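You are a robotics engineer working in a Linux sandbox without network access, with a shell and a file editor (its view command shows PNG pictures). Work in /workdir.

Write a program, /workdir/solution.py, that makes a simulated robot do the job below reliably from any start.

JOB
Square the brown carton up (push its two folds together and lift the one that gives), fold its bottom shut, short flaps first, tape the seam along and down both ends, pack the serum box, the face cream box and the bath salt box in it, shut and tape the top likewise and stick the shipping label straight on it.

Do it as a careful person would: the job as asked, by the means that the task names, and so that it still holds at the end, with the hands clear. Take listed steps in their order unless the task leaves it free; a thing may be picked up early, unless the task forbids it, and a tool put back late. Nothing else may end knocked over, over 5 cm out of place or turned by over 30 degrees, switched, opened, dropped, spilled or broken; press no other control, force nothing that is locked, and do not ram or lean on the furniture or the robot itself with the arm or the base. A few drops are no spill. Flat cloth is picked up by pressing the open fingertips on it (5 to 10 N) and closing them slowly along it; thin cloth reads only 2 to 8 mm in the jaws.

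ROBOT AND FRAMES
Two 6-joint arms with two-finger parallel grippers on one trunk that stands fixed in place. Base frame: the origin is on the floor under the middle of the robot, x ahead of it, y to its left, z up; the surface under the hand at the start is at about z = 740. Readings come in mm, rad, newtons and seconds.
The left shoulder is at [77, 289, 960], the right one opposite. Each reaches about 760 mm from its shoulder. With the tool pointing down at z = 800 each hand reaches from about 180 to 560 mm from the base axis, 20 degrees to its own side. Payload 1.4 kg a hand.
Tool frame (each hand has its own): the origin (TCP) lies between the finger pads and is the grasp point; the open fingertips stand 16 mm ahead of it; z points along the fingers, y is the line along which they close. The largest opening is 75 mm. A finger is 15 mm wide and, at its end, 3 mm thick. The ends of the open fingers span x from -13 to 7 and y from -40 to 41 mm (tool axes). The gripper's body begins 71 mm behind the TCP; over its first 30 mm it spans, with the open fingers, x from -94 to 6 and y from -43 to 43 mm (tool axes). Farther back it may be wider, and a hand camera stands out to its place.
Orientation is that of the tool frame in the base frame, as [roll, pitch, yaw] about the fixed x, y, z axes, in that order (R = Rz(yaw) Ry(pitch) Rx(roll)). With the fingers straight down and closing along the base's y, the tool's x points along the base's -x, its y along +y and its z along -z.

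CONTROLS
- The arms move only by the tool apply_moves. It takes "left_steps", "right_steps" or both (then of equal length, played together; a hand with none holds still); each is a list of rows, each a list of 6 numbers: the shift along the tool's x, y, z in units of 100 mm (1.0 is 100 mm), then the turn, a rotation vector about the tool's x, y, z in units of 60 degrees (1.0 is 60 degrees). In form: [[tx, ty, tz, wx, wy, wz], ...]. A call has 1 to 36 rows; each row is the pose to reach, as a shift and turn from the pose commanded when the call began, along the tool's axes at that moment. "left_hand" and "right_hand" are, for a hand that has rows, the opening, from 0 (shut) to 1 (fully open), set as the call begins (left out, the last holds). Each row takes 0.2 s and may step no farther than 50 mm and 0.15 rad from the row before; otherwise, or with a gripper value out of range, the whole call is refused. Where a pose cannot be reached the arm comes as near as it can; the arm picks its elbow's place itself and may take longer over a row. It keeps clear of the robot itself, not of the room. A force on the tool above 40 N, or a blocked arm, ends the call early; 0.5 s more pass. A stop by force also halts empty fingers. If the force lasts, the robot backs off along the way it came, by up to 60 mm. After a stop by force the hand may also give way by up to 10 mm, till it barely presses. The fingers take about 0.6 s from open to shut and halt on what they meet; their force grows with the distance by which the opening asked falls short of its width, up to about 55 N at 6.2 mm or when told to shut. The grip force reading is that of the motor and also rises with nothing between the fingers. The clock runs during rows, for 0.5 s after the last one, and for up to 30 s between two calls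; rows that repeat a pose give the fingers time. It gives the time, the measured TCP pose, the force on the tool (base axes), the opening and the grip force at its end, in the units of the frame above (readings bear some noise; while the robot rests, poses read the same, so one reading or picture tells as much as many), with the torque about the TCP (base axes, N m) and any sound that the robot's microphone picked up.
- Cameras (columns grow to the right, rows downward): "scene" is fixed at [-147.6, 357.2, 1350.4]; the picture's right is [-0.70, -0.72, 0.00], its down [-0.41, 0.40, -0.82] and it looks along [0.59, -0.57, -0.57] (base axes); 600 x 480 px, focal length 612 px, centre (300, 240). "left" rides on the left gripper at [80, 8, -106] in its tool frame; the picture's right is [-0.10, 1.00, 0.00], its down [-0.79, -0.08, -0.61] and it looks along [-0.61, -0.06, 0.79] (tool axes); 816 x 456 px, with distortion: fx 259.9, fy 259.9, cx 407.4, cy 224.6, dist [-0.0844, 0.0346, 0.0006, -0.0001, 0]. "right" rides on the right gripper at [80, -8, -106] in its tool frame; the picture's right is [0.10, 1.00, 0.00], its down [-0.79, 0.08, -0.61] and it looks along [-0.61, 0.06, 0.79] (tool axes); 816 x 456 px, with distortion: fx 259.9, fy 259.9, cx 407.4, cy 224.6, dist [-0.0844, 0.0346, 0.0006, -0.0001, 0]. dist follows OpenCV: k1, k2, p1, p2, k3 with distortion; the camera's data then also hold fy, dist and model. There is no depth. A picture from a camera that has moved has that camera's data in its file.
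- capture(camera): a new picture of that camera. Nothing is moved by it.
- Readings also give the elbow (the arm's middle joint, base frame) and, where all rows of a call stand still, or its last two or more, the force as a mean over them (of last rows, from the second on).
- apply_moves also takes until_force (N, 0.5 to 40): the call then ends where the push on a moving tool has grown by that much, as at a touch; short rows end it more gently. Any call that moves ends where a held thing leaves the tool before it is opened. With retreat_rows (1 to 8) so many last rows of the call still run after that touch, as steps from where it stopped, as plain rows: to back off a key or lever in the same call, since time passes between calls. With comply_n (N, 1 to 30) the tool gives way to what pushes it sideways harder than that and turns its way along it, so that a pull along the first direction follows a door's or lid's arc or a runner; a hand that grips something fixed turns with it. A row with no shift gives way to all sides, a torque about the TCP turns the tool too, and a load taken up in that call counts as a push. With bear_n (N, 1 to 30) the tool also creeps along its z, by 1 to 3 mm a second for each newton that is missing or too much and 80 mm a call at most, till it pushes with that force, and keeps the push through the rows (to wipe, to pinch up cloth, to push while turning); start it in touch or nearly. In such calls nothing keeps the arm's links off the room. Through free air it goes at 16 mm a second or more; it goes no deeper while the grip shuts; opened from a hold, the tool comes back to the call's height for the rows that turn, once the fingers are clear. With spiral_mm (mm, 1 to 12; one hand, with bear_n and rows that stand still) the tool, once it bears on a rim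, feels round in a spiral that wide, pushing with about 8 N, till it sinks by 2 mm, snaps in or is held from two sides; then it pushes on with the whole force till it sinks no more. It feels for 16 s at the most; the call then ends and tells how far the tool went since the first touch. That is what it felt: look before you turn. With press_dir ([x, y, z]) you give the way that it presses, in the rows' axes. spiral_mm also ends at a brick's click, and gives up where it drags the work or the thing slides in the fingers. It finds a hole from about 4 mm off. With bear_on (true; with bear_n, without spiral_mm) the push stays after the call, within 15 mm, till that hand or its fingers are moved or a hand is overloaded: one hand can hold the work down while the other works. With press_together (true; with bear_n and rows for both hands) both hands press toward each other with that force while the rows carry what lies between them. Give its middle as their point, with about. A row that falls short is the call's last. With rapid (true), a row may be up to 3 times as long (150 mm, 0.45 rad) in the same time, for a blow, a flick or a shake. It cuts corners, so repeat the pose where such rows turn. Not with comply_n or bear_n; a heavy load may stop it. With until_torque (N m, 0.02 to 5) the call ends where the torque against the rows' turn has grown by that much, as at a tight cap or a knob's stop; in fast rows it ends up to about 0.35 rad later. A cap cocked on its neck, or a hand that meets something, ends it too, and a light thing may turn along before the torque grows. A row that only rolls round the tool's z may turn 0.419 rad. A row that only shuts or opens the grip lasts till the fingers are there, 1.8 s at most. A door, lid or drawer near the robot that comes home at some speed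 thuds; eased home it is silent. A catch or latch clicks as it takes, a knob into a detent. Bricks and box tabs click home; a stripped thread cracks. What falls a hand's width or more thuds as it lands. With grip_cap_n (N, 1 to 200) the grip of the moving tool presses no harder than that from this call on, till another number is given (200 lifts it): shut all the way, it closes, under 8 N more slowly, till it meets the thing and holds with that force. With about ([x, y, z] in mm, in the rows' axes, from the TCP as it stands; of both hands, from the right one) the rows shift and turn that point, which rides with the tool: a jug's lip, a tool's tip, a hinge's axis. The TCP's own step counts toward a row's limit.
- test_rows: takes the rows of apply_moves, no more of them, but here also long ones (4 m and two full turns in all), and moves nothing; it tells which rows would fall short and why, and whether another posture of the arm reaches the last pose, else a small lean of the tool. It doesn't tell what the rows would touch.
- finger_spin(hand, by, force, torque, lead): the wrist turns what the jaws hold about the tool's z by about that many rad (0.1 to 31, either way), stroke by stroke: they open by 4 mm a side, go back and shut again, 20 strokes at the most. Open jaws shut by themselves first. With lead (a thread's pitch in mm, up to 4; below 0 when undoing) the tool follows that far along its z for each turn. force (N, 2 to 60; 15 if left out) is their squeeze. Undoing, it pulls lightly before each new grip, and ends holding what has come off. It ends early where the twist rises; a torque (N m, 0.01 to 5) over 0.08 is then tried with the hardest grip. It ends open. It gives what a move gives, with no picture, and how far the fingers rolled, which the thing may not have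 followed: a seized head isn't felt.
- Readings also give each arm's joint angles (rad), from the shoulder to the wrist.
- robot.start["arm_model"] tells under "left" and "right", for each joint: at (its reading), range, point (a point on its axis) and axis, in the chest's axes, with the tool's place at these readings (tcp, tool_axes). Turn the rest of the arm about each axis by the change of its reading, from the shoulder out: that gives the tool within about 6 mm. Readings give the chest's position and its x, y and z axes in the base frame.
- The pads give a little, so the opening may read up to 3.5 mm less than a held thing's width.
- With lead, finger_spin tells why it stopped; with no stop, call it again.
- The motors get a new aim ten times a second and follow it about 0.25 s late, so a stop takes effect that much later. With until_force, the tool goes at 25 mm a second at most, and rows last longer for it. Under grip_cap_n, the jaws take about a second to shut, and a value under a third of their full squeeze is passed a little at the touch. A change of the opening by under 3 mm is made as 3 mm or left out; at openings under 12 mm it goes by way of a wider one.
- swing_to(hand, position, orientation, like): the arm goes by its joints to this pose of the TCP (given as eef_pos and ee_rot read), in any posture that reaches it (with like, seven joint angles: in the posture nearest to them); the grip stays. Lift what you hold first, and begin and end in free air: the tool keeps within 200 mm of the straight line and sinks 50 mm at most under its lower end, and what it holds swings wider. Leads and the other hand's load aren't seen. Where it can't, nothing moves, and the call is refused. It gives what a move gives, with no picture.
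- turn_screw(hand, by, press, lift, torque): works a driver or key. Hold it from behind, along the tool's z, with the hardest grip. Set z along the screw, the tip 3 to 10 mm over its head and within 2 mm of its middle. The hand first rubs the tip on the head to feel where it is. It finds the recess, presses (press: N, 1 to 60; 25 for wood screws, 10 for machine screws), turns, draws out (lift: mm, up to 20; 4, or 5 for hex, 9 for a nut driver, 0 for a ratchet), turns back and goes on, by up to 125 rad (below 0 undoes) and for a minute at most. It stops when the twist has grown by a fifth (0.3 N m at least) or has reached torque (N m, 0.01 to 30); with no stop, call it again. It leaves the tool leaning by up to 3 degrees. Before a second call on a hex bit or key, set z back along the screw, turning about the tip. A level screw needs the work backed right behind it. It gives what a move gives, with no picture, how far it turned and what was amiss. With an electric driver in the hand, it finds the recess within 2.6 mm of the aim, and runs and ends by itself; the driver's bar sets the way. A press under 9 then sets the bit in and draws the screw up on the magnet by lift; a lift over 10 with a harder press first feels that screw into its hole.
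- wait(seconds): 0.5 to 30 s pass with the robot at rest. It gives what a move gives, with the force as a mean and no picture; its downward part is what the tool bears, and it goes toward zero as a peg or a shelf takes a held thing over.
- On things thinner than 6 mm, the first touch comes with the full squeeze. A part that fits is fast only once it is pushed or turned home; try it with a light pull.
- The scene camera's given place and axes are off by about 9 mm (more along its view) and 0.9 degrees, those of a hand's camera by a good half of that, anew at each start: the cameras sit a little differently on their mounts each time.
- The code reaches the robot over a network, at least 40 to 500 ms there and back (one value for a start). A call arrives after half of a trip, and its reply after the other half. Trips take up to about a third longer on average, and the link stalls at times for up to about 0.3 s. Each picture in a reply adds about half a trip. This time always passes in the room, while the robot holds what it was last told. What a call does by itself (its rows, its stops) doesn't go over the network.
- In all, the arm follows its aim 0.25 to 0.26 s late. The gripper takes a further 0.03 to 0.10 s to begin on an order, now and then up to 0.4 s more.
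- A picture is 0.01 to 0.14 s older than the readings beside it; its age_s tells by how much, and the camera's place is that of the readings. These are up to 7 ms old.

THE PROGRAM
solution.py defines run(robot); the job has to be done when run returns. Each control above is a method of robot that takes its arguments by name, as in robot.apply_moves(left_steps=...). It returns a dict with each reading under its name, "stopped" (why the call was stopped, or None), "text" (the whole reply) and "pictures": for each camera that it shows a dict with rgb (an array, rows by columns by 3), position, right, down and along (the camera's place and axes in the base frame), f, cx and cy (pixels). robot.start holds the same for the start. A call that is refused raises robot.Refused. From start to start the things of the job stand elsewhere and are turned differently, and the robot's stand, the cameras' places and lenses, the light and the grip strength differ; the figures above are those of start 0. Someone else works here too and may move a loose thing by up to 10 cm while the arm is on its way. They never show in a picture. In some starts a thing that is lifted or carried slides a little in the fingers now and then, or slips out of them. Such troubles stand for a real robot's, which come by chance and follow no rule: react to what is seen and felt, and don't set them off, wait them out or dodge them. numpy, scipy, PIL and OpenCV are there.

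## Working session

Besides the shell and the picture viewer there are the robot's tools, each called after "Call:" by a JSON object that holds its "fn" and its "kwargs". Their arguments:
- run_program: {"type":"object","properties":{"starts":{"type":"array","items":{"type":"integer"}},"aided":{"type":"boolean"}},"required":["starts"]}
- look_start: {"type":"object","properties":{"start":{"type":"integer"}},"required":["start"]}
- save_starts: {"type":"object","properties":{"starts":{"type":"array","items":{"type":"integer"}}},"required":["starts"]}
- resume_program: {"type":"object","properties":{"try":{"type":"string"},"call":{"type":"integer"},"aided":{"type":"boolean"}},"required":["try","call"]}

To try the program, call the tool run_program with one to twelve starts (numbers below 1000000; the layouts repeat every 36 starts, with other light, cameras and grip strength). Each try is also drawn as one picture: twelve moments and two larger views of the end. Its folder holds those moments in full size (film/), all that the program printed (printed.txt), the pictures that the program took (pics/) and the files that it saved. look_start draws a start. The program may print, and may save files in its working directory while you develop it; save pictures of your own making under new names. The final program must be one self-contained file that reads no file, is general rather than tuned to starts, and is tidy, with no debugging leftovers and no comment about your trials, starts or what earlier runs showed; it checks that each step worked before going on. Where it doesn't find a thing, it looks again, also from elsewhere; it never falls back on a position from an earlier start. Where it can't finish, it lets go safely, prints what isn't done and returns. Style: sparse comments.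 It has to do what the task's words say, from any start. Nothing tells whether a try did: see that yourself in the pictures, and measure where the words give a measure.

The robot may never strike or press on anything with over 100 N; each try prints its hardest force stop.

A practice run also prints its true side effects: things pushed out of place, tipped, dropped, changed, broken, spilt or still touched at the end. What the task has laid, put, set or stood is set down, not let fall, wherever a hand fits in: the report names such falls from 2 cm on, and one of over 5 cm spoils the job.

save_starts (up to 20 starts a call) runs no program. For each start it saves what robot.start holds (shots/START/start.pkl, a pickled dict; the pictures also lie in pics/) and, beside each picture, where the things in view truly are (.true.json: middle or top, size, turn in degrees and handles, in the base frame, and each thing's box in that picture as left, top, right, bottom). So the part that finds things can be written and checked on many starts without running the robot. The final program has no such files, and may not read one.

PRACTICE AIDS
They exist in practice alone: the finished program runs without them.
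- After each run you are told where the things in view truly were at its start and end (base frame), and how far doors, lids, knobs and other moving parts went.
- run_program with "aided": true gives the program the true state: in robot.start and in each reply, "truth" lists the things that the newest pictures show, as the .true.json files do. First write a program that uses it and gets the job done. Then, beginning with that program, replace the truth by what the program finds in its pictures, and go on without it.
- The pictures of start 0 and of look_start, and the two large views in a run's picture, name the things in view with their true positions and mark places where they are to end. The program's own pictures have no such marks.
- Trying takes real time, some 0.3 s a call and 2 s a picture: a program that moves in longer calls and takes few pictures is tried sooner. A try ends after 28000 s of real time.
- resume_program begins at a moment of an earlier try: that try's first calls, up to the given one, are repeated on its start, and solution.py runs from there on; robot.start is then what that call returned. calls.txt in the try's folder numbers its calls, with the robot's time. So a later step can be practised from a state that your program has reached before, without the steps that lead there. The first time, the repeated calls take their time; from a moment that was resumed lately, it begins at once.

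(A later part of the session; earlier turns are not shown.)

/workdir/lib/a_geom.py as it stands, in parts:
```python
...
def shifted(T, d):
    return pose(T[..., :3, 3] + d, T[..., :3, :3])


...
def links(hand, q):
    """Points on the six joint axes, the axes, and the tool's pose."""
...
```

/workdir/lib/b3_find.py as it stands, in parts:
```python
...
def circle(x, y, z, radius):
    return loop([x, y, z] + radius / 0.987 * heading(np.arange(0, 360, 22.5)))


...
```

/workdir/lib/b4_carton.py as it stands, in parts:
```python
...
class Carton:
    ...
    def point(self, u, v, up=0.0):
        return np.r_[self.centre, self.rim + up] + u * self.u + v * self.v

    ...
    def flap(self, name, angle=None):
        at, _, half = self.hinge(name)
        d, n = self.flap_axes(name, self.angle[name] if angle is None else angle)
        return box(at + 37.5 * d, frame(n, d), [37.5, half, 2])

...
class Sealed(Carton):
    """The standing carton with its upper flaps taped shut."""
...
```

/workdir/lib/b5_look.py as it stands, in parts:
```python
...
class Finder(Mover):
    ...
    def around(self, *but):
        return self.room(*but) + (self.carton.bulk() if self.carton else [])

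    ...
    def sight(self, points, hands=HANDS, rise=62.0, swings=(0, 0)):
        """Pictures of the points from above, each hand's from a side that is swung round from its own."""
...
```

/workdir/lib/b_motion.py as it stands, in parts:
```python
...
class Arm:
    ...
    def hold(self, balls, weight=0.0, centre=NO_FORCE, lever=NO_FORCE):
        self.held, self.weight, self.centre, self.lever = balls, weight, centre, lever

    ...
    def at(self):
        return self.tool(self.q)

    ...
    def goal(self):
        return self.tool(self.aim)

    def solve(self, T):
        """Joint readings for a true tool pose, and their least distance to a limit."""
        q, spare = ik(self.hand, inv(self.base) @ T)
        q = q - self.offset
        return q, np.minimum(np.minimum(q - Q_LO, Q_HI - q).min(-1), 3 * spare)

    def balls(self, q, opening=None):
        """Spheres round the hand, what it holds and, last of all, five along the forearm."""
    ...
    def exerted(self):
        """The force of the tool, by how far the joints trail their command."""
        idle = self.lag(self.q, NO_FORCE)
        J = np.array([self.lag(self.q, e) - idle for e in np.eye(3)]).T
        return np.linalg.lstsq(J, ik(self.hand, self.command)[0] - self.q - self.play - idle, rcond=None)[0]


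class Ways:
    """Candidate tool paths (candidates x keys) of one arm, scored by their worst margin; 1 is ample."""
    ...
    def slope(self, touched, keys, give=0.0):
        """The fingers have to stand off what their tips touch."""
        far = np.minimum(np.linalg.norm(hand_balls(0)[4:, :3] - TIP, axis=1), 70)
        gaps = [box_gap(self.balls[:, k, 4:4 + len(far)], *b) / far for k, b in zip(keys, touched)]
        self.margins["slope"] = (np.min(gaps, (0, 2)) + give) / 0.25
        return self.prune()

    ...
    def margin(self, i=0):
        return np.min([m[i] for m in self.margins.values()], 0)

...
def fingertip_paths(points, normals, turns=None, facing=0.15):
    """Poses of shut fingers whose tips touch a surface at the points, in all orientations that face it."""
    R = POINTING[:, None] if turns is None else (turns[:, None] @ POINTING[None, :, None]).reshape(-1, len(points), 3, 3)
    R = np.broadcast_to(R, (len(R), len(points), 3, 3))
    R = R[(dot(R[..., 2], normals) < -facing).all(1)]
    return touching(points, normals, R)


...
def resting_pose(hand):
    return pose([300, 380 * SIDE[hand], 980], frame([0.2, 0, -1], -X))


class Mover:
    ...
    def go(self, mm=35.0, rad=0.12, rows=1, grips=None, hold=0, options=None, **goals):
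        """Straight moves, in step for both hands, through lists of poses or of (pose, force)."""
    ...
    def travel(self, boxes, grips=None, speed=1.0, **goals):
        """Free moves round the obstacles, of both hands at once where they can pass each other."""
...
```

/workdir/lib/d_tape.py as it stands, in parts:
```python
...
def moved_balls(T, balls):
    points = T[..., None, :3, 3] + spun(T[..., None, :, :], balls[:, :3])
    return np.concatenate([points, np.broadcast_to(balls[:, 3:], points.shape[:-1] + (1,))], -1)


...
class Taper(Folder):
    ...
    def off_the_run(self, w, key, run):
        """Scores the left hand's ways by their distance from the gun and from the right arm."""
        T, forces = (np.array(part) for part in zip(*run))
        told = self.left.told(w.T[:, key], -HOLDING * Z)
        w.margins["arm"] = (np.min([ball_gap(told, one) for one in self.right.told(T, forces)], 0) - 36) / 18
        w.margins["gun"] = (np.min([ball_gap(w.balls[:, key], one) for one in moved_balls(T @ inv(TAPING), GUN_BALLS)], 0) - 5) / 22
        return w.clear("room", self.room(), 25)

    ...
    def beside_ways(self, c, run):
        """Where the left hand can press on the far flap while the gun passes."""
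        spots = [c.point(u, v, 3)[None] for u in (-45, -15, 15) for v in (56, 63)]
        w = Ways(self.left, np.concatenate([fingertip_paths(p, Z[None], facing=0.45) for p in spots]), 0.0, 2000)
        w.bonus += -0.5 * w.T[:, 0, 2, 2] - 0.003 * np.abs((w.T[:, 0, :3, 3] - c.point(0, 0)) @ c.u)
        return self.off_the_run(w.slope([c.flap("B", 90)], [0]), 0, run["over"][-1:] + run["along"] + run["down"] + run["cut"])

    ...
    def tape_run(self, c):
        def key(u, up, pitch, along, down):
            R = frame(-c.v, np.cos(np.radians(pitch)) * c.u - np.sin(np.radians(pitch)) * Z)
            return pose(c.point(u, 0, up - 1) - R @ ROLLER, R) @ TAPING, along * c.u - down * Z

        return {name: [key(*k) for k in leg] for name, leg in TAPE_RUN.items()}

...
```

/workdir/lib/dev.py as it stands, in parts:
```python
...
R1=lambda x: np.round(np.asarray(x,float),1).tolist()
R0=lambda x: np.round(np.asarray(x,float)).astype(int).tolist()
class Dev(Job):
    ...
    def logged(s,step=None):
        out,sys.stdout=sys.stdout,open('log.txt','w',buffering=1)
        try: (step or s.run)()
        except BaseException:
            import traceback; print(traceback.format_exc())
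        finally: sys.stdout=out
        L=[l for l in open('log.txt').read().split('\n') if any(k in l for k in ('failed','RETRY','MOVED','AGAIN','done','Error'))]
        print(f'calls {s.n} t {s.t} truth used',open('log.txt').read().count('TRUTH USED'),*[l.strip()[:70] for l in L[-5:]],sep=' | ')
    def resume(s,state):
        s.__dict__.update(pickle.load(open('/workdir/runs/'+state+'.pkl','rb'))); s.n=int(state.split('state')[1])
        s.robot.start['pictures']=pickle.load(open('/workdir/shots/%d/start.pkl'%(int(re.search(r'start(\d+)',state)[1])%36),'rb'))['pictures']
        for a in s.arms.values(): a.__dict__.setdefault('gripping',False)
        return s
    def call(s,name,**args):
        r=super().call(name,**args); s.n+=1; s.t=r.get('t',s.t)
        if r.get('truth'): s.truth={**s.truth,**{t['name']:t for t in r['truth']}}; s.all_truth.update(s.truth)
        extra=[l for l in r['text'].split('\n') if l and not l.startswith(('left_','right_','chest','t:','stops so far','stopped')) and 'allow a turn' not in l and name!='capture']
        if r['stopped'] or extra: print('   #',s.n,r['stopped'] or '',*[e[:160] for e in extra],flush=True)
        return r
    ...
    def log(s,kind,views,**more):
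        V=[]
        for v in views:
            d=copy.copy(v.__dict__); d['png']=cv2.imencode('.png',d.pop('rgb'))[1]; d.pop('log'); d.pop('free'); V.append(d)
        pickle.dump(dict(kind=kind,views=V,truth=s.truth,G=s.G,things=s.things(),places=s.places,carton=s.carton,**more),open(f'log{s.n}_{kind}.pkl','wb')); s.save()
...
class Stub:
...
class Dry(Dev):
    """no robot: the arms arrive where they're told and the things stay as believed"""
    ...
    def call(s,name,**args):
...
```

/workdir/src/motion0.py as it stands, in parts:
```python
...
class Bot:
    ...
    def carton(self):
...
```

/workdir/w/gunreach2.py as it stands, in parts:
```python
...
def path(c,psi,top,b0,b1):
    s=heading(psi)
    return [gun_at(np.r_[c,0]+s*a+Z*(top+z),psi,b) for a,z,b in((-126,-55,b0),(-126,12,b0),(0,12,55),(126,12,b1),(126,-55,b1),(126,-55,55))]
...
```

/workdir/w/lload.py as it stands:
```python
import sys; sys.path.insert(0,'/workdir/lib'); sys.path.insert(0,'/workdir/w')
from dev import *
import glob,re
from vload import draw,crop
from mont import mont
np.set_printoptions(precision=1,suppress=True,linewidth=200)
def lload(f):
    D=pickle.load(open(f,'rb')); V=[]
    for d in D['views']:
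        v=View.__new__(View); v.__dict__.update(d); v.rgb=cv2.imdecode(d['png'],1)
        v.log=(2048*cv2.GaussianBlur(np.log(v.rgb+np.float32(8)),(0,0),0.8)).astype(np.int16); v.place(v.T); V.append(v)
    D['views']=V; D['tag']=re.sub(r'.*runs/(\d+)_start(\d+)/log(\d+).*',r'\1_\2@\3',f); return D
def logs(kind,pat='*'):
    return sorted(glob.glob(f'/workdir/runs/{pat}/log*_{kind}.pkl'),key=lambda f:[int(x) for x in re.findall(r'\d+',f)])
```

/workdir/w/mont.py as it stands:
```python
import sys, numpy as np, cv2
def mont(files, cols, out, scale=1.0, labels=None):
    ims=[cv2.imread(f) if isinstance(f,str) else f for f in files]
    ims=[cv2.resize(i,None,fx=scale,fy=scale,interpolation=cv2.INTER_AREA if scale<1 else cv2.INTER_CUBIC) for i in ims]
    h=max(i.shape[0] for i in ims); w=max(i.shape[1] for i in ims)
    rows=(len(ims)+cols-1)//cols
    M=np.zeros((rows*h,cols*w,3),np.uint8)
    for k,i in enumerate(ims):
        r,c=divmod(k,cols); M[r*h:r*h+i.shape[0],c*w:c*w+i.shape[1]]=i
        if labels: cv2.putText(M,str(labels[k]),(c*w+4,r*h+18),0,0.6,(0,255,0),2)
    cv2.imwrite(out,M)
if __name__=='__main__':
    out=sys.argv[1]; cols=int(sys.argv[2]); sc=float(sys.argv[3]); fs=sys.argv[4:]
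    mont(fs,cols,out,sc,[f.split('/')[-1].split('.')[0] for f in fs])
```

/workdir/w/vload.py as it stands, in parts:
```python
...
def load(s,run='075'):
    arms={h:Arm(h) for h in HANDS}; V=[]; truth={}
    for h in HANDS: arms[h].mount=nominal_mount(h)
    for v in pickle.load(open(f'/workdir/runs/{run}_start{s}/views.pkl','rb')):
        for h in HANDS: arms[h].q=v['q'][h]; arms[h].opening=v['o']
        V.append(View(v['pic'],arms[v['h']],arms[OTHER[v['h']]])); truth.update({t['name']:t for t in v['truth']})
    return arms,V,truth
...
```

View /workdir/w/a.png

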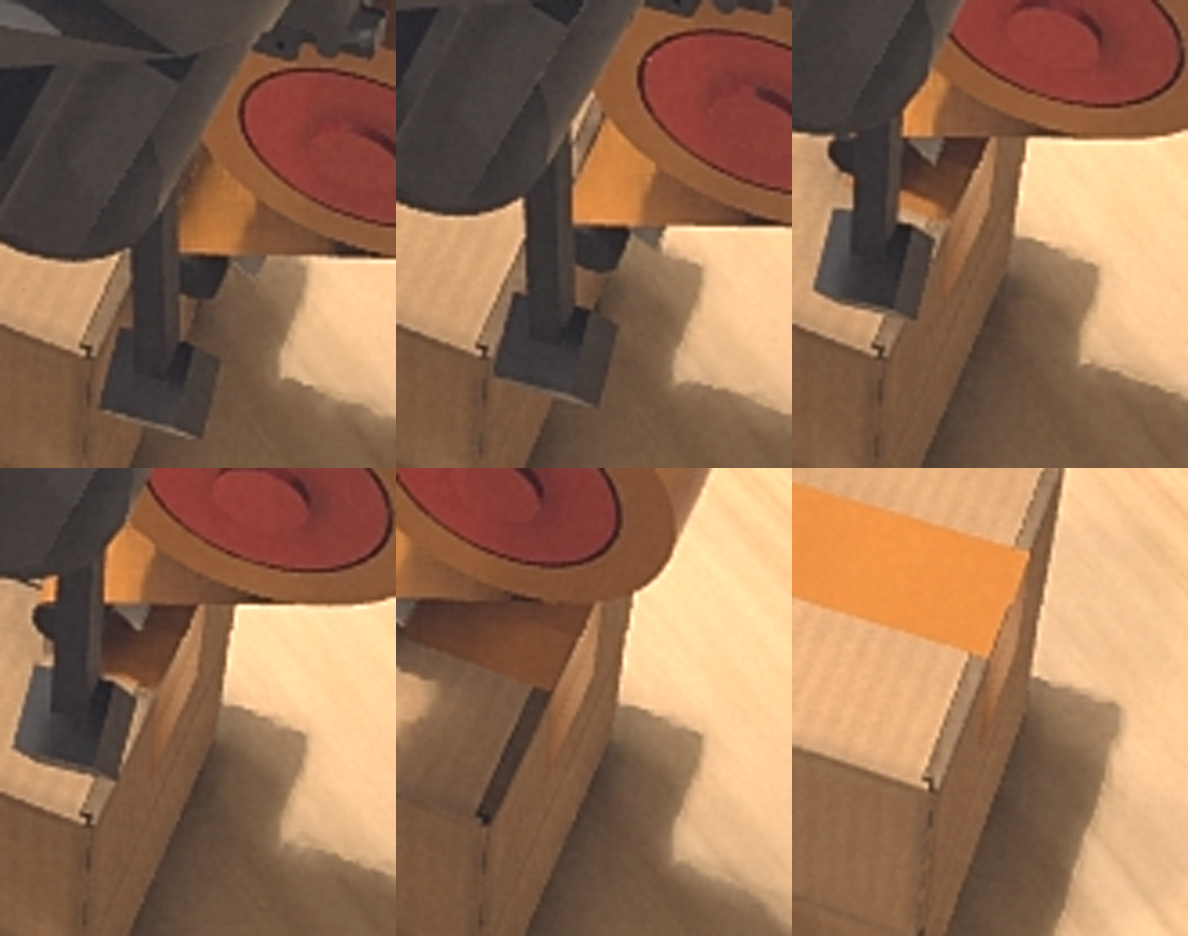

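```bash
cd /workdir/w; ls ../runs/084_start32/film ../runs/084_start32/pics | tail -22; python - <<'EOF'
from lload import *
D=lload('/workdir/runs/084_start32/log215_tape.pkl')
v=D['views'][1]
im=cv2.resize(v.rgb[0:220,300:480,::-1],None,fx=3,fy=3,interpolation=cv2.INTER_CUBIC)
l=np.log(im+8.0); b=l[...,0]-l[...,2]
b=np.clip((b+1.3)*255/1.0,0,255).astype(np.uint8)
F=sorted(glob.glob('/workdir/runs/084_start32/film/*'))
cv2.imwrite('a.png',np.hstack([cv2.convertScaleAbs(im,alpha=1.5),cv2.cvtColor(b,cv2.COLOR_GRAY2BGR)]))
EOF
```

```text
../runs/084_start32/film:
00_399s.png
01_399s.png
02_425s.png
03_425s.png
04_425s.png
05_447s.png
06_447s.png
07_472s.png
08_472s.png
09_472s.png
10_474s.png
11_474s.png

../runs/084_start32/pics:
254_left.json
254_left.png
255_right.json
255_right.png
```

View /workdir/w/a.png

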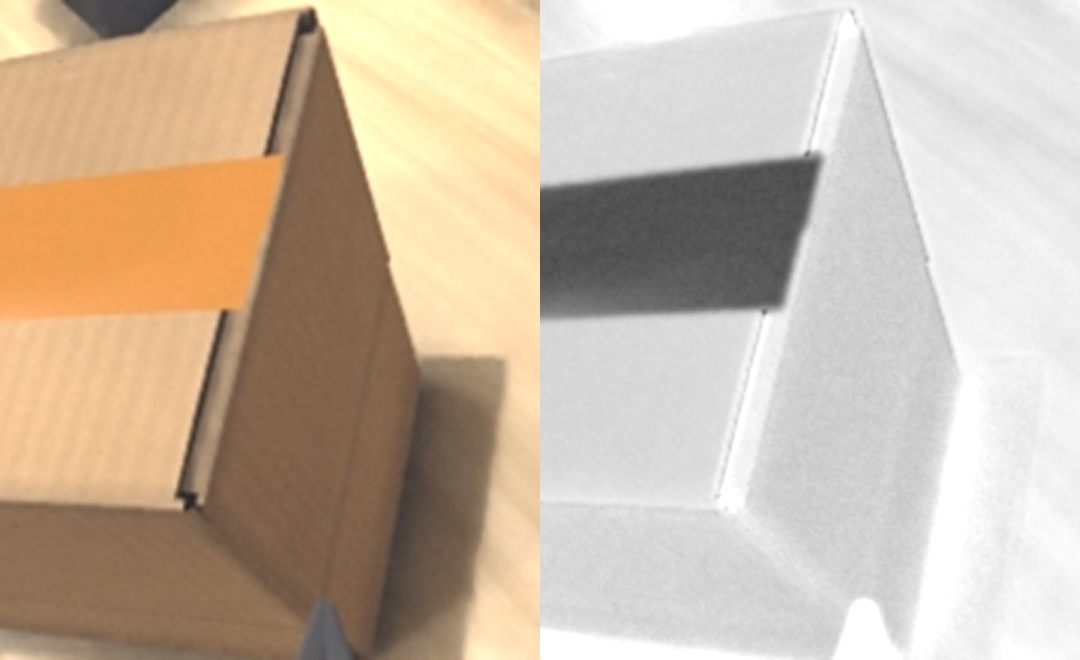

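```bash
cd /workdir/w; python - <<'EOF'
import cv2,glob,numpy as np
F=sorted(glob.glob('/workdir/runs/084_start32/film/*')); print(cv2.imread(F[0]).shape)
S=sorted(glob.glob('/workdir/runs/083_start32/pics/*scene.png'))
L=[S[0],S[1],S[3],S[-2],S[-1],F[-1]]
ims=[cv2.convertScaleAbs(cv2.resize(cv2.resize(cv2.imread(f),(600,480))[270:400,290:400],None,fx=3.2,fy=3.2,interpolation=cv2.INTER_CUBIC),alpha=1.6) for f in L]
cv2.imwrite('a.png',np.vstack([np.hstack(ims[:3]),np.hstack(ims[3:6])]))
EOF
```

```text
(400, 640, 3)
```

View /workdir/w/a.png

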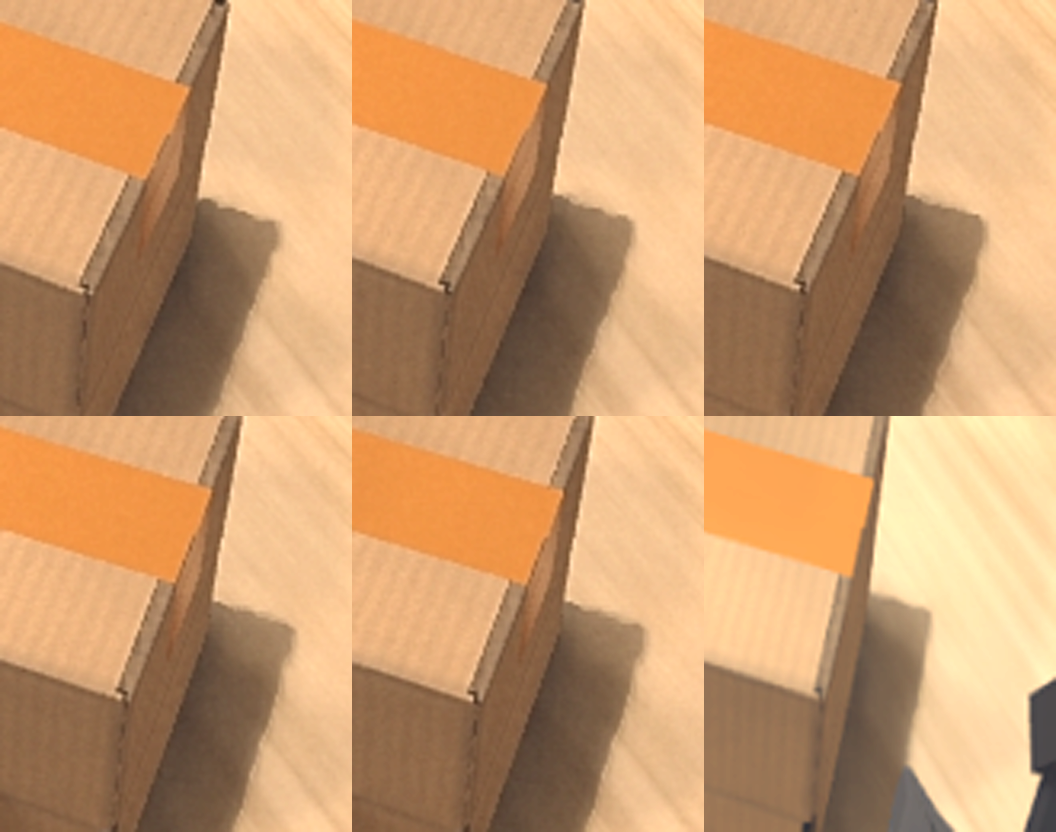

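```bash
cd /workdir; cat > solution.py <<'EOF'
import sys; sys.path.insert(0,'/workdir/lib')
from dev import *
class E(Dev):
    def exp(s):
        s.carton=Sealed([471,-209,-50],s.carton.rim); c=s.carton
        s.call('capture',camera='scene')
        P=np.array([c.point(114,v,-d) for v in (-70,70) for d in (0,90)])
        s.sight(P,['right'],25,(0,100))
        s.sight(P,['right'],45,(0,100))
        s.travel(s.around(),**{h:resting_pose(h) for h in HANDS})
        s.call('capture',camera='scene')
def run(robot):
    j=E(robot).resume('084_start32/state215')
    j.logged(j.exp)
EOF
```

```text
(no output)
```

Call:
{"fn": "resume_program", "kwargs": {"try": "084_start32", "call": 215}}

```text
start 32: the program ran to its end; ended at 486 s after 7 calls; force stops 0; side effects: none; picture: runs/086_start32/film.png
truly, at the start (base frame, mm): serum box middle [446.0, 137.0, 759.0], turned -79.0 degrees; brown carton inside top [510.0, -87.0, 818.0], turned -108.0 degrees; face cream box middle [520.0, 235.0, 760.0], turned -90.0 degrees; bath salt box middle [552.0, 143.0, 756.0], turned -25.0 degrees; shipping label middle [649.0, 160.0, 815.0], turned -90.0 degrees; brown carton back bottom flap middle [422.0, -216.0, 751.0], turned to 0.0 degrees (shut 90.0, open 0.0); brown carton front bottom flap middle [468.0, -73.0, 742.0], turned to 0.0 degrees (shut 90.0, open 0.0); brown carton left bottom flap middle [482.0, -41.0, 748.0], turned to 0.0 degrees (shut 90.0, open 0.0); brown carton right bottom flap middle [415.0, -251.0, 744.0], turned to -0.0 degrees (shut 90.0, open 0.0); brown carton back wall middle [506.0, -243.0, 751.0], turned to 178.0 degrees (shut 90.0, open 0.0); brown carton left wall middle [563.0, -67.0, 748.0], turned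 to 2.0 degrees (shut 90.0, open 0.0); brown carton right wall middle [496.0, -277.0, 744.0], turned to 2.0 degrees (shut 90.0, open 0.0); brown carton back top flap middle [591.0, -270.0, 751.0], turned to 0.0 degrees (shut 90.0, open 0.0); label feeder middle [675.0, 160.0, 777.0], turned -90.0 degrees; brown carton front top flap middle [637.0, -127.0, 742.0], turned to 0.0 degrees (shut 90.0, open 0.0); brown carton left top flap middle [644.0, -93.0, 748.0], turned to 0.0 degrees (shut 90.0, open 0.0)
truly, at the end (base frame, mm): brown carton middle [416.0, -259.0, 866.0], turned -48.0 degrees; serum box middle [384.0, 112.0, 759.0], turned 32.0 degrees; brown carton inside top [473.0, -207.0, 911.0], turned -48.0 degrees; face cream box middle [520.0, 235.0, 760.0], turned -90.0 degrees; bath salt box middle [502.0, 342.0, 756.0], turned -28.0 degrees; shipping label middle [649.0, 160.0, 815.0], turned -90.0 degrees; brown carton front bottom flap middle [445.0, -233.0, 917.0], turned to 90.5 degrees (shut 90.0, open 0.0); brown carton front top flap middle [417.0, -258.0, 778.0], turned to 1.2 degrees (shut 90.0, open 0.0); brown carton right bottom flap middle [523.0, -262.0, 911.0], turned to 92.9 degrees (shut 90.0, open 0.0); brown carton left bottom flap middle [424.0, -153.0, 911.0], turned to 93.6 degrees (shut 90.0, open 0.0); brown carton back bottom flap middle [503.0, -182.0, 917.0], turned to 90.4 degrees (shut 90.0, open 0.0); brown carton right wall middle [549.0, -291.0, 866.0], turned to 89.5 degrees (shut 90.0, open 0.0); brown carton left wall middle [399.0, -125.0, 866.0], turned to 89.5 degrees (shut 90.0, open 0.0); brown carton right top flap middle [548.0, -291.0, 782.0], turned to -0.0 degrees (shut 90.0, open 0.0); brown carton left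 top flap middle [399.0, -125.0, 782.0], turned to 1.2 degrees (shut 90.0, open 0.0); brown carton back wall middle [531.0, -157.0, 866.0], turned to 90.5 degrees (shut 90.0, open 0.0)
truly, parts that move: brown carton back bottom flap turns from 90 (shut) to 0 (open) degrees: 0 at the start, 0 to 90.4 on the way, 90.4 at the end; brown carton front bottom flap turns from 90 (shut) to 0 (open) degrees: 0 at the start, 0 to 90.5 on the way, 90.5 at the end; brown carton left bottom flap turns from 90 (shut) to 0 (open) degrees: 0 at the start, 0 to 93.7 on the way, 93.6 at the end; brown carton right bottom flap turns from 90 (shut) to 0 (open) degrees: -0 at the start, -0 to 92.9 on the way, 92.9 at the end; brown carton back wall turns from 90 (shut) to 0 (open) degrees: 178 at the start, 90.5 to 178 on the way, 90.5 at the end; brown carton left wall turns from 90 (shut) to 0 (open) degrees: 2 at the start, 2 to 89.5 on the way, 89.5 at the end; brown carton right wall turns from 90 (shut) to 0 (open) degrees: 2 at the start, 2 to 89.5 on the way, 89.5 at the end; brown carton back top flap turns from 90 (shut) to 0 (open) degrees: 0 at the start, 0 to 0 on the way, 0 at the end
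calls 222 t 486.2 truth used | 0
```

```bash
cd /workdir/w; ls ../runs/086_start32/pics; python - <<'EOF'
import cv2,glob,numpy as np
S=sorted(glob.glob('/workdir/runs/086_start32/pics/*scene.png')); R=sorted(glob.glob('/workdir/runs/086_start32/pics/*right.png'))
a=cv2.convertScaleAbs(cv2.resize(cv2.imread(S[-1])[270:400,290:400],(385,456),interpolation=cv2.INTER_CUBIC),alpha=1.6)
cv2.imwrite('a.png',np.hstack([a]+[cv2.imread(f)[:,150:700] for f in R[-2:]]))
EOF
```

```text
256_right.json
256_right.png
257_scene.json
257_scene.png
259_right.json
259_right.png
261_right.json
261_right.png
263_scene.json
263_scene.png
```

View /workdir/w/a.png

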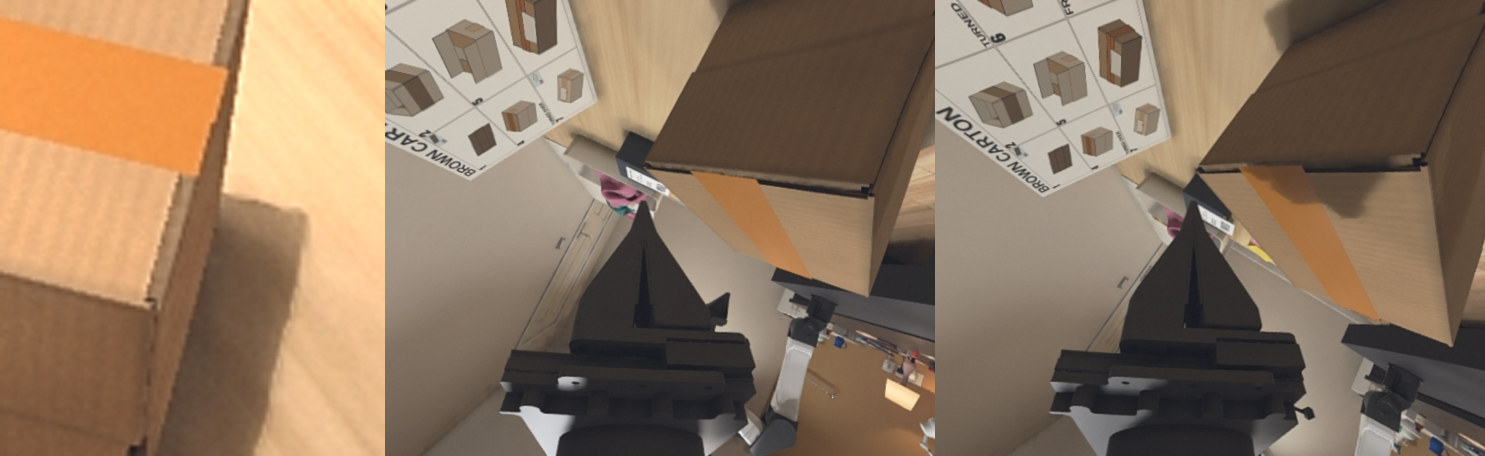

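```bash
cd /workdir; cat > solution.py <<'EOF'
import sys; sys.path.insert(0,'/workdir/lib')
from dev import *
class E(Dev):
    def cap(s):
        r=s.call('capture',camera='scene')
        print([(t['name'][13:],t.get('now'),t['centre']) for t in r['truth'] if 'wall' in t['name'] or 'bottom' in t['name']])
    def exp(s):
        s.cap()
        s.call('wait',seconds=3); s.cap()
        s.go(left=(s.left.goal,-5*Z)); s.cap()
        s.go(left=shifted(s.left.goal,35*Z)); s.cap()
        s.go(right=shifted(s.right.goal,35*Z)); s.cap()
def run(robot):
    j=E(robot).resume('083_start32/state206')
    j.logged(j.exp)
EOF
```

```text
(no output)
```

Call:
{"fn": "resume_program", "kwargs": {"try": "083_start32", "call": 206, "aided": true}}

```text
start 32: the program ran to its end; ended at 465 s after 9 calls; force stops 0; side effects: tape gun is still touched; picture: runs/087_start32/film.png
truly, at the start (base frame, mm): serum box middle [446.0, 137.0, 759.0], turned -79.0 degrees; brown carton inside top [510.0, -87.0, 818.0], turned -108.0 degrees; face cream box middle [520.0, 235.0, 760.0], turned -90.0 degrees; bath salt box middle [552.0, 143.0, 756.0], turned -25.0 degrees; shipping label middle [649.0, 160.0, 815.0], turned -90.0 degrees; brown carton back bottom flap middle [422.0, -216.0, 751.0], turned to 0.0 degrees (shut 90.0, open 0.0); brown carton front bottom flap middle [468.0, -73.0, 742.0], turned to 0.0 degrees (shut 90.0, open 0.0); brown carton left bottom flap middle [482.0, -41.0, 748.0], turned to 0.0 degrees (shut 90.0, open 0.0); brown carton right bottom flap middle [415.0, -251.0, 744.0], turned to -0.0 degrees (shut 90.0, open 0.0); brown carton back wall middle [506.0, -243.0, 751.0], turned to 178.0 degrees (shut 90.0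, open 0.0); brown carton left wall middle [563.0, -67.0, 748.0], turned to 2.0 degrees (shut 90.0, open 0.0); brown carton right wall middle [496.0, -277.0, 744.0], turned to 2.0 degrees (shut 90.0, open 0.0); brown carton back top flap middle [591.0, -270.0, 751.0], turned to 0.0 degrees (shut 90.0, open 0.0); label feeder middle [675.0, 160.0, 777.0], turned -90.0 degrees; brown carton front top flap middle [637.0, -127.0, 742.0], turned to 0.0 degrees (shut 90.0, open 0.0); brown carton left top flap middle [644.0, -93.0, 748.0], turned to 0.0 degrees (shut 90.0, open 0.0)
truly, at the end (base frame, mm): brown carton middle [418.0, -261.0, 866.0], turned -49.0 degrees; serum box middle [384.0, 112.0, 759.0], turned 32.0 degrees; brown carton inside top [475.0, -210.0, 911.0], turned -49.0 degrees; face cream box middle [520.0, 235.0, 760.0], turned -90.0 degrees; bath salt box middle [502.0, 342.0, 756.0], turned -28.0 degrees; shipping label middle [649.0, 160.0, 815.0], turned -90.0 degrees; brown carton back bottom flap middle [505.0, -186.0, 917.0], turned to 90.3 degrees (shut 90.0, open 0.0); brown carton left bottom flap middle [427.0, -156.0, 911.0], turned to 93.4 degrees (shut 90.0, open 0.0); red tape gun middle [346.0, -31.0, 1125.0], turned -42.0 degrees; brown carton back wall middle [534.0, -160.0, 866.0], turned to 90.5 degrees (shut 90.0, open 0.0); brown carton left wall middle [402.0, -127.0, 866.0], turned to 89.5 degrees (shut 90.0, open 0.0); brown carton front bottom flap middle [447.0, -236.0, 917.0], turned to 90.5 degrees (shut 90.0, open 0.0); brown carton right bottom flap middle [525.0, -266.0, 911.0], turned to 92.8 degrees (shut 90.0, open 0.0); brown carton left top flap middle [403.0, -127.0, 782.0], turned to 1.3 degrees (shut 90.0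, open 0.0); brown carton right wall middle [550.0, -295.0, 866.0], turned to 89.5 degrees (shut 90.0, open 0.0); brown carton front top flap middle [419.0, -261.0, 778.0], turned to 1.2 degrees (shut 90.0, open 0.0)
truly, parts that move: brown carton back bottom flap turns from 90 (shut) to 0 (open) degrees: 0 at the start, 0 to 90.4 on the way, 90.3 at the end; brown carton front bottom flap turns from 90 (shut) to 0 (open) degrees: 0 at the start, 0 to 90.5 on the way, 90.5 at the end; brown carton left bottom flap turns from 90 (shut) to 0 (open) degrees: 0 at the start, 0 to 93.7 on the way, 93.4 at the end; brown carton right bottom flap turns from 90 (shut) to 0 (open) degrees: -0 at the start, -0 to 92.9 on the way, 92.8 at the end; brown carton back wall turns from 90 (shut) to 0 (open) degrees: 178 at the start, 90.5 to 178 on the way, 90.5 at the end; brown carton left wall turns from 90 (shut) to 0 (open) degrees: 2 at the start, 2 to 89.5 on the way, 89.5 at the end; brown carton right wall turns from 90 (shut) to 0 (open) degrees: 2 at the start, 2 to 89.5 on the way, 89.5 at the end; brown carton back top flap turns from 90 (shut) to 0 (open) degrees: 0 at the start, 0 to 0 on the way, 0 at the end
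calls 215 t 464.9 truth used | 0
```

```bash
cd /workdir/w; cut -c1-420 ../runs/087_start32/log.txt; python - <<'EOF'
import cv2,glob,numpy as np
S=sorted(glob.glob('/workdir/runs/087_start32/pics/*scene.png'))[-5:]
ims=[cv2.convertScaleAbs(cv2.resize(cv2.imread(f)[280:380,305:375],None,fx=4,fy=4,interpolation=cv2.INTER_CUBIC),alpha=1.6) for f in S]
cv2.imwrite('a.png',np.hstack(ims))
EOF
```

```text
[('back bottom flap', 90.4, [507.0, -188.0, 917.0]), ('left bottom flap', 93.7, [429.0, -157.0, 911.0]), ('back wall', 90.5, [536.0, -163.0, 866.0]), ('left wall', 89.5, [405.0, -128.0, 866.0]), ('front bottom flap', 90.5, [448.0, -237.0, 917.0]), ('right bottom flap', 92.9, [526.0, -268.0, 911.0]), ('right wall', 89.5, [550.0, -297.0, 866.0])]
[('back bottom flap', 90.4, [507.0, -188.0, 917.0]), ('left bottom flap', 93.5, [429.0, -157.0, 911.0]), ('back wall', 90.5, [536.0, -163.0, 866.0]), ('left wall', 89.5, [405.0, -128.0, 866.0]), ('front bottom flap', 90.5, [448.0, -237.0, 917.0]), ('right bottom flap', 92.8, [526.0, -268.0, 911.0]), ('right wall', 89.5, [550.0, -297.0, 866.0])]
[('back bottom flap', 90.3, [507.0, -188.0, 917.0]), ('left bottom flap', 93.5, [429.0, -157.0, 911.0]), ('back wall', 90.5, [536.0, -163.0, 866.0]), ('left wall', 89.5, [404.0, -128.0, 866.0]), ('front bottom flap', 90.5, [448.0, -237.0, 917.0]), ('right bottom flap', 92.8, [525.0, -268.0, 911.0]), ('right wall', 89.5, [550.0, -297.0, 866.0])]
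[('back bottom flap', 90.3, [505.0, -186.0, 917.0]), ('left bottom flap', 93.4, [427.0, -156.0, 911.0]), ('back wall', 90.5, [534.0, -160.0, 866.0]), ('left wall', 89.5, [402.0, -127.0, 866.0]), ('front bottom flap', 90.5, [447.0, -236.0, 917.0]), ('right bottom flap', 92.8, [525.0, -266.0, 911.0]), ('right wall', 89.5, [550.0, -295.0, 866.0])]
[('back bottom flap', 90.3, [505.0, -186.0, 917.0]), ('left bottom flap', 93.4, [427.0, -156.0, 911.0]), ('back wall', 90.5, [534.0, -160.0, 866.0]), ('left wall', 89.5, [402.0, -127.0, 866.0]), ('front bottom flap', 90.5, [447.0, -236.0, 917.0]), ('right bottom flap', 92.8, [525.0, -266.0, 911.0]), ('right wall', 89.5, [550.0, -295.0, 866.0])]
```

View /workdir/w/a.png

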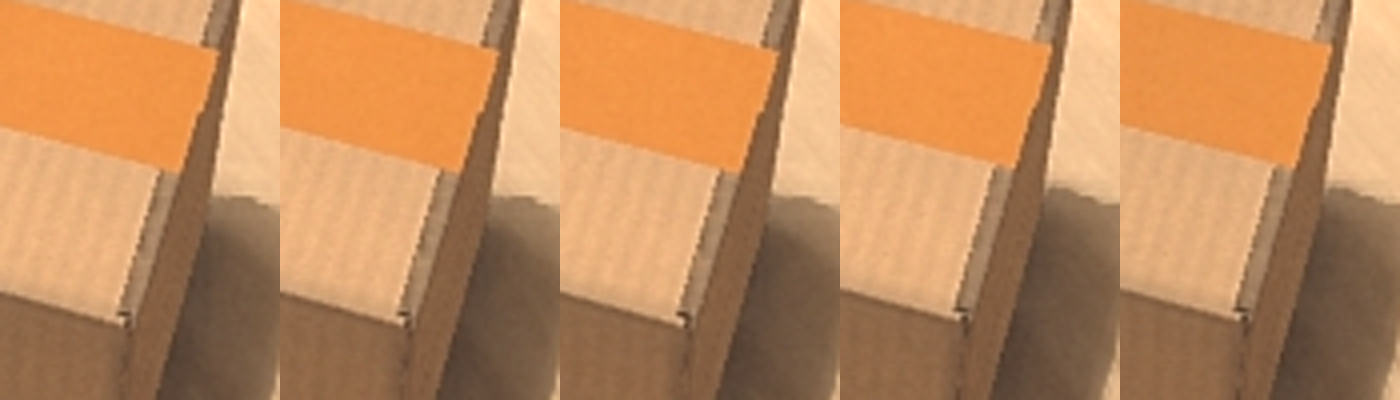

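```bash
cd /workdir
cat w/t_tm.py; cat > w/t_behind.py <<'EOF'
import sys; sys.path.insert(0,'/workdir/lib')
from dev import *
j=Dry(Stub()); j.places={}; j.clutter=[]
j.left.aim=j.left.solve(resting_pose('left'))[0]
D=inv(TAPING); j.right.hold(moved_balls(D, GUN_BALLS), 4.2, put(D, [10, 0, 25]), put(D, ROLLER))
for rim in (ON_FLAPS,ON_BOTTOM):
  for st in [(466,-220,-53),(466,-220,-47),(480,-200,-47),(450,-250,-53),(450,-250,-47),(428,-280,-53)]:
    c=Sealed(np.array(st,float),rim); run=j.tape_run(c)
    out=[]
    for u,v in [(0,0),(40,0),(0,20),(40,20),(70,10)]:
        w=Ways(j.left,fingertip_paths(c.point(u,v,3)[None],Z[None],facing=0.45),0.0,2000); w.bonus+=-.5*w.T[:,0,2,2]
        w=j.off_the_run(w.slope([c.flap("B",90)],[0]),0,run['off']+run['down']+run['cut'])
        out.append(f"{u},{v}: {w.margin():.1f} "+min(w.margins,key=lambda k:w.margins[k][0])[:3]+f" z{w.T[0,0,2,2]:.1f}")
    b=j.beside_ways(c,run)
    print(rim,st,'reach',round(j.right.solve(np.array([T for leg in run.values() for T,_ in leg]))[1].min(),2),'beside',round(b.margin(),1),'|',' | '.join(out))
EOF
cd w; python t_behind.py
```

```text
import sys; sys.path.insert(0,'/workdir/lib')
from dev import *
j=Dry(Stub()); j.places={}
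for rim in (ON_FLAPS,ON_BOTTOM):
  print('rim',rim)
  for yaw in (-47,-53,-59):
    for y in (-190,-220,-250,-280):
        o=f'{yaw} {y}'
        for x in (420,440,460,480,500):
            c=Carton([x,y,yaw],rim,L=90,R=90,F=44,B=44); run=j.tape_run(c)
            q,r=j.right.solve(np.array([T for leg in run.values() for T,_ in leg])); b=j.beside_ways(c,run)
            o+=f' | {r.min():5.2f}@{r.argmin():<2d} {b.margin():4.1f}'
        print(o)
917.0 (466, -220, -53) reach 0.51 beside 0.8 | 0,0: -0.7 gun z-0.5 | 40,0: -1.1 arm z-0.5 | 0,20: -0.1 slo z-0.5 | 40,20: -0.7 arm z-0.5 | 70,10: -1.8 arm z-0.5
917.0 (466, -220, -47) reach 0.37 beside 1.4 | 0,0: -0.3 gun z-0.7 | 40,0: -0.5 gun z-0.5 | 0,20: 0.2 slo z-0.7 | 40,20: -0.5 gun z-0.5 | 70,10: -0.3 arm z-0.5
917.0 (480, -200, -47) reach 0.45 beside 1.4 | 0,0: -0.3 gun z-0.7 | 40,0: -0.6 gun z-0.5 | 0,20: 0.2 slo z-0.7 | 40,20: -0.5 gun z-0.5 | 70,10: -0.7 arm z-0.5
917.0 (450, -250, -53) reach 0.39 beside 1.2 | 0,0: -1.0 gun z-0.5 | 40,0: -1.3 arm z-0.5 | 0,20: -1.2 gun z-0.5 | 40,20: -0.7 arm z-0.5 | 70,10: -2.2 arm z-0.5
917.0 (450, -250, -47) reach 0.26 beside 1.5 | 0,0: -1.0 gun z-0.5 | 40,0: -0.5 gun z-0.5 | 0,20: -0.3 gun z-0.5 | 40,20: -0.7 gun z-0.5 | 70,10: -0.8 arm z-0.5
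917.0 (428, -280, -53) reach 0.28 beside 1.3 | 0,0: -1.0 gun z-0.5 | 40,0: -1.2 gun z-0.5 | 0,20: -0.6 arm z-0.7 | 40,20: -0.5 gun z-0.5 | 70,10: -1.9 arm z-0.5
843.0 (466, -220, -53) reach 0.35 beside 0.9 | 0,0: -0.7 gun z-0.5 | 40,0: -1.4 gun z-0.5 | 0,20: -0.3 gun z-0.5 | 40,20: -0.8 arm z-0.5 | 70,10: -1.7 arm z-0.5
843.0 (466, -220, -47) reach 0.23 beside 1.4 | 0,0: -0.3 gun z-0.7 | 40,0: -0.6 gun z-0.5 | 0,20: 0.2 slo z-0.7 | 40,20: -0.5 arm z-0.7 | 70,10: -0.6 gun z-0.5
843.0 (480, -200, -47) reach 0.32 beside 1.5 | 0,0: -0.3 slo z-0.5 | 40,0: -0.6 arm z-0.5 | 0,20: 0.1 arm z-0.7 | 40,20: -0.5 gun z-0.5 | 70,10: -1.2 arm z-0.5
843.0 (450, -250, -53) reach 0.23 beside 1.2 | 0,0: -0.7 gun z-0.5 | 40,0: -0.4 gun z-0.5 | 0,20: -0.4 arm z-0.7 | 40,20: -0.5 gun z-0.5 | 70,10: -0.9 arm z-0.5
843.0 (450, -250, -47) reach 0.11 beside 1.4 | 0,0: -0.3 gun z-0.7 | 40,0: -0.5 gun z-0.5 | 0,20: 0.2 gun z-0.5 | 40,20: -0.5 gun z-0.5 | 70,10: -0.1 slo z-0.5
843.0 (428, -280, -53) reach 0.11 beside 1.6 | 0,0: -0.6 gun z-0.7 | 40,0: -1.2 arm z-0.5 | 0,20: -0.3 gun z-0.7 | 40,20: -0.5 arm z-0.5 | 70,10: -0.5 rea z-0.5
```

View /workdir/runs/083_start32/pics/233_scene.png

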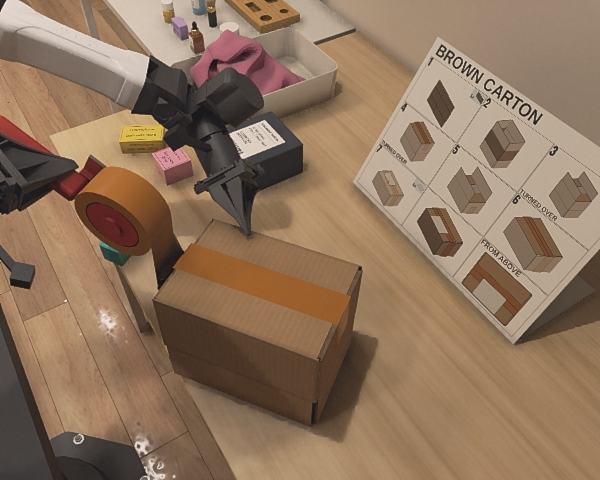

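```bash
cd /workdir/w; cat > t1.py <<'EOF'
import sys; sys.path.insert(0,'/workdir/lib')
from dev import *
import json
for n in (191,192,194,196,198):
    j=Dry(Stub()); j.__dict__.update(pickle.load(open(f'/workdir/runs/083_start32/state{n}.pkl','rb')))
    L=j.left.balls(j.left.q); G=moved_balls(j.right.at@inv(j.grasp),GUN_BALLS); R=j.right.balls(j.right.q)
    d=np.linalg.norm(L[:,None,:3]-G[None,:,:3],axis=-1)-L[:,None,3]-G[None,:,3]; i,k=np.unravel_index(d.argmin(),d.shape)
    e=np.linalg.norm(L[:,None,:3]-R[None,:,:3],axis=-1)-L[:,None,3]-R[None,:,3]; a,b=np.unravel_index(e.argmin(),e.shape)
    c=j.carton
    print(n,'gun gap',round(d.min()),i-len(L),k,'arm gap',round(e.min()),a-len(L),b,len(R),'left err',R0(j.left.at[:3,3]-j.left.goal[:3,3]),R1(j.left.q-j.left.aim), 'finger',R0((j.left.at[:3,3]-c.point(0,0))@np.c_[c.u,c.v,Z]),'z',R1(j.left.at[:3,2]@np.c_[c.u,c.v,Z]),'W',R0(j.right.exerted()@np.c_[c.u,c.v,Z]),R0(j.left.exerted()@np.c_[c.u,c.v,Z]))
    if n==192:
        print(R0(L[-5:]),R0(G[2:5])); print(R0(links('left',j.left.q)[0]))
EOF
python t1.py
```

```text
191 gun gap 41 -2 4 arm gap 41 -2 40 51 left err [4, 3, -1] [-0.0, 0.0, -0.0, -0.0, 0.0, 0.0] finger [-56, 77, 15] z [0.7, -0.5, -0.5] W [2, 4, -2] [1, -1, -12]
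192 gun gap 34 -2 4 arm gap 34 -2 40 51 left err [6, 4, -1] [-0.0, 0.0, -0.0, -0.0, 0.0, 0.0] finger [-56, 79, 15] z [0.7, -0.5, -0.5] W [2, 2, -3] [1, -1, -12]
[[482, 58, 1040, 46], [429, 88, 1057, 38], [376, 118, 1073, 38], [323, 148, 1090, 45], [270, 178, 1106, 55]] [[311, 1, 1049, 21], [291, 32, 1076, 21], [270, 64, 1104, 21]]
[[60, 300, 960], [78, 291, 960], [277, 188, 1100], [494, 76, 1037], [532, 57, 977], [532, 57, 977]]
194 gun gap 39 -2 4 arm gap 39 -2 40 51 left err [6, 4, -2] [-0.0, 0.0, -0.0, -0.0, 0.0, 0.0] finger [-56, 79, 14] z [0.7, -0.5, -0.5] W [5, 1, -2] [0, -1, -12]
196 gun gap 49 -2 4 arm gap 49 -2 40 51 left err [6, 4, -2] [-0.0, 0.0, -0.0, -0.0, 0.0, 0.0] finger [-56, 79, 14] z [0.7, -0.5, -0.5] W [6, 0, -3] [0, -1, -12]
198 gun gap 59 -2 4 arm gap 59 -2 40 51 left err [6, 3, -1] [-0.0, 0.0, -0.0, -0.0, 0.0, 0.0] finger [-55, 79, 15] z [0.7, -0.5, -0.5] W [5, 0, -2] [0, -1, -12]
```

```bash
cd /workdir/w; ls ../runs/083_start32/film; python - <<'EOF'
import cv2,glob,numpy as np
F=sorted(glob.glob('/workdir/runs/083_start32/film/*'))
im=cv2.imread('/workdir/runs/083_start32/film.png'); print(im.shape)
cv2.imwrite('a.png',np.vstack([np.hstack([cv2.imread(f) for f in F[5:7]]),np.hstack([cv2.imread(f) for f in F[7:9]])]))
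EOF
```

```text
00_399s.png
01_425s.png
02_448s.png
03_449s.png
04_451s.png
05_452s.png
06_453s.png
07_454s.png
08_455s.png
09_456s.png
10_459s.png
11_459s.png
(1000, 1280, 3)
```

View /workdir/w/a.png

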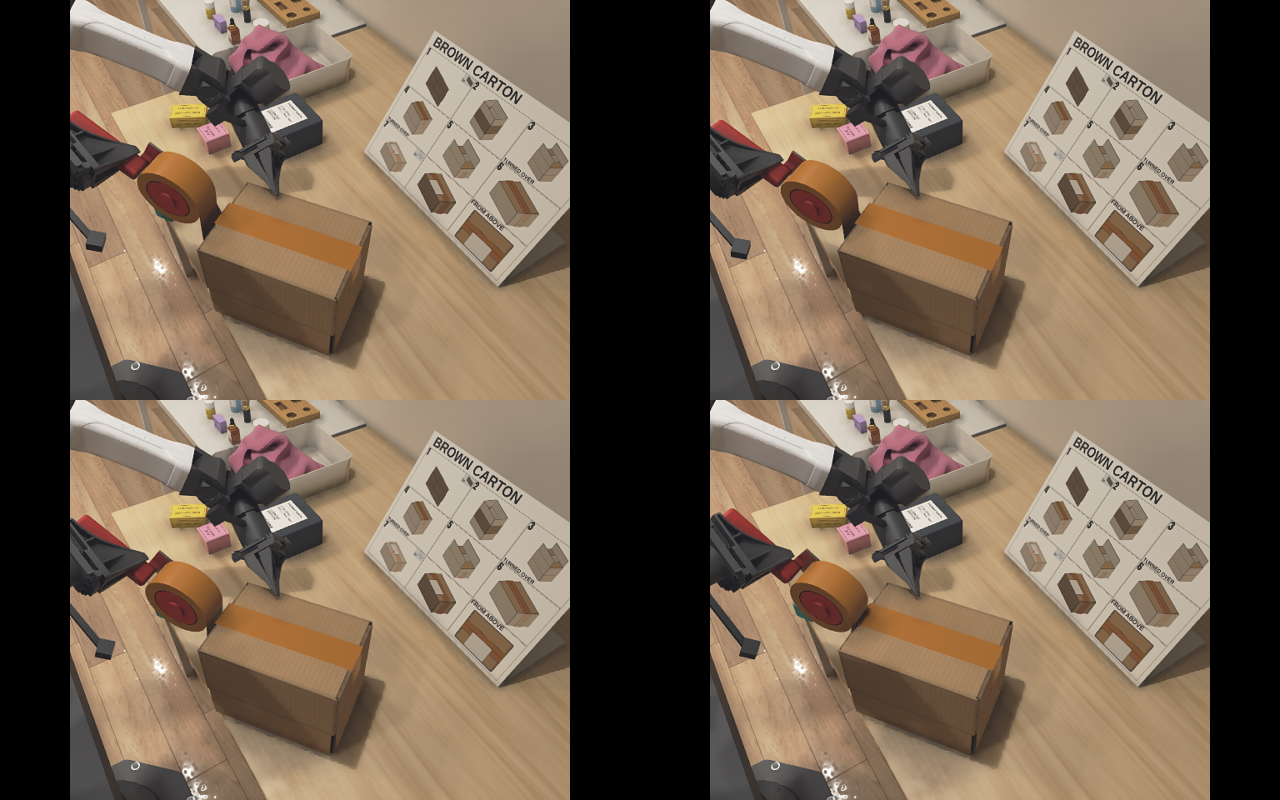

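```bash
cd /workdir/w; cat > t1.py <<'EOF'
import sys; sys.path.insert(0,'/workdir/lib')
from dev import *
import json
j=Dry(Stub()); j.__dict__.update(pickle.load(open(f'/workdir/runs/083_start32/state192.pkl','rb')))
C=json.load(open('/workdir/runs/083_start32/pics/233_scene.json')); print(C)
im=cv2.imread('/workdir/runs/083_start32/pics/233_scene.png'); im=cv2.copyMakeBorder(im,60,0,150,0,cv2.BORDER_CONSTANT); im=cv2.resize(im,None,fx=2,fy=2)
for B,col in ((j.left.balls(j.left.q),(0,255,0)),(j.right.balls(j.right.q),(255,0,255))):
    for *p,r in B:
        d=np.array(p)-C['position']; z=d@C['along']
        cv2.circle(im,(int(2*(150+C['cx']+C['f']*(d@C['right'])/z)),int(2*(60+C['cy']+C['f']*(d@C['down'])/z))),max(int(2*C['f']*r/z),1),col,1)
cv2.imwrite('a.png',im[:800,:1100])
EOF
python t1.py
```

```text
{'position': [262.8, -597.5, 1510.5], 'right': [0.8507, -0.5256, 0.0], 'down': [-0.4062, -0.6574, -0.6347], 'along': [0.3336, 0.5399, -0.7728], 'f': 576.2, 'cx': 300.0, 'cy': 240.0, 'age_s': 0.046}
```

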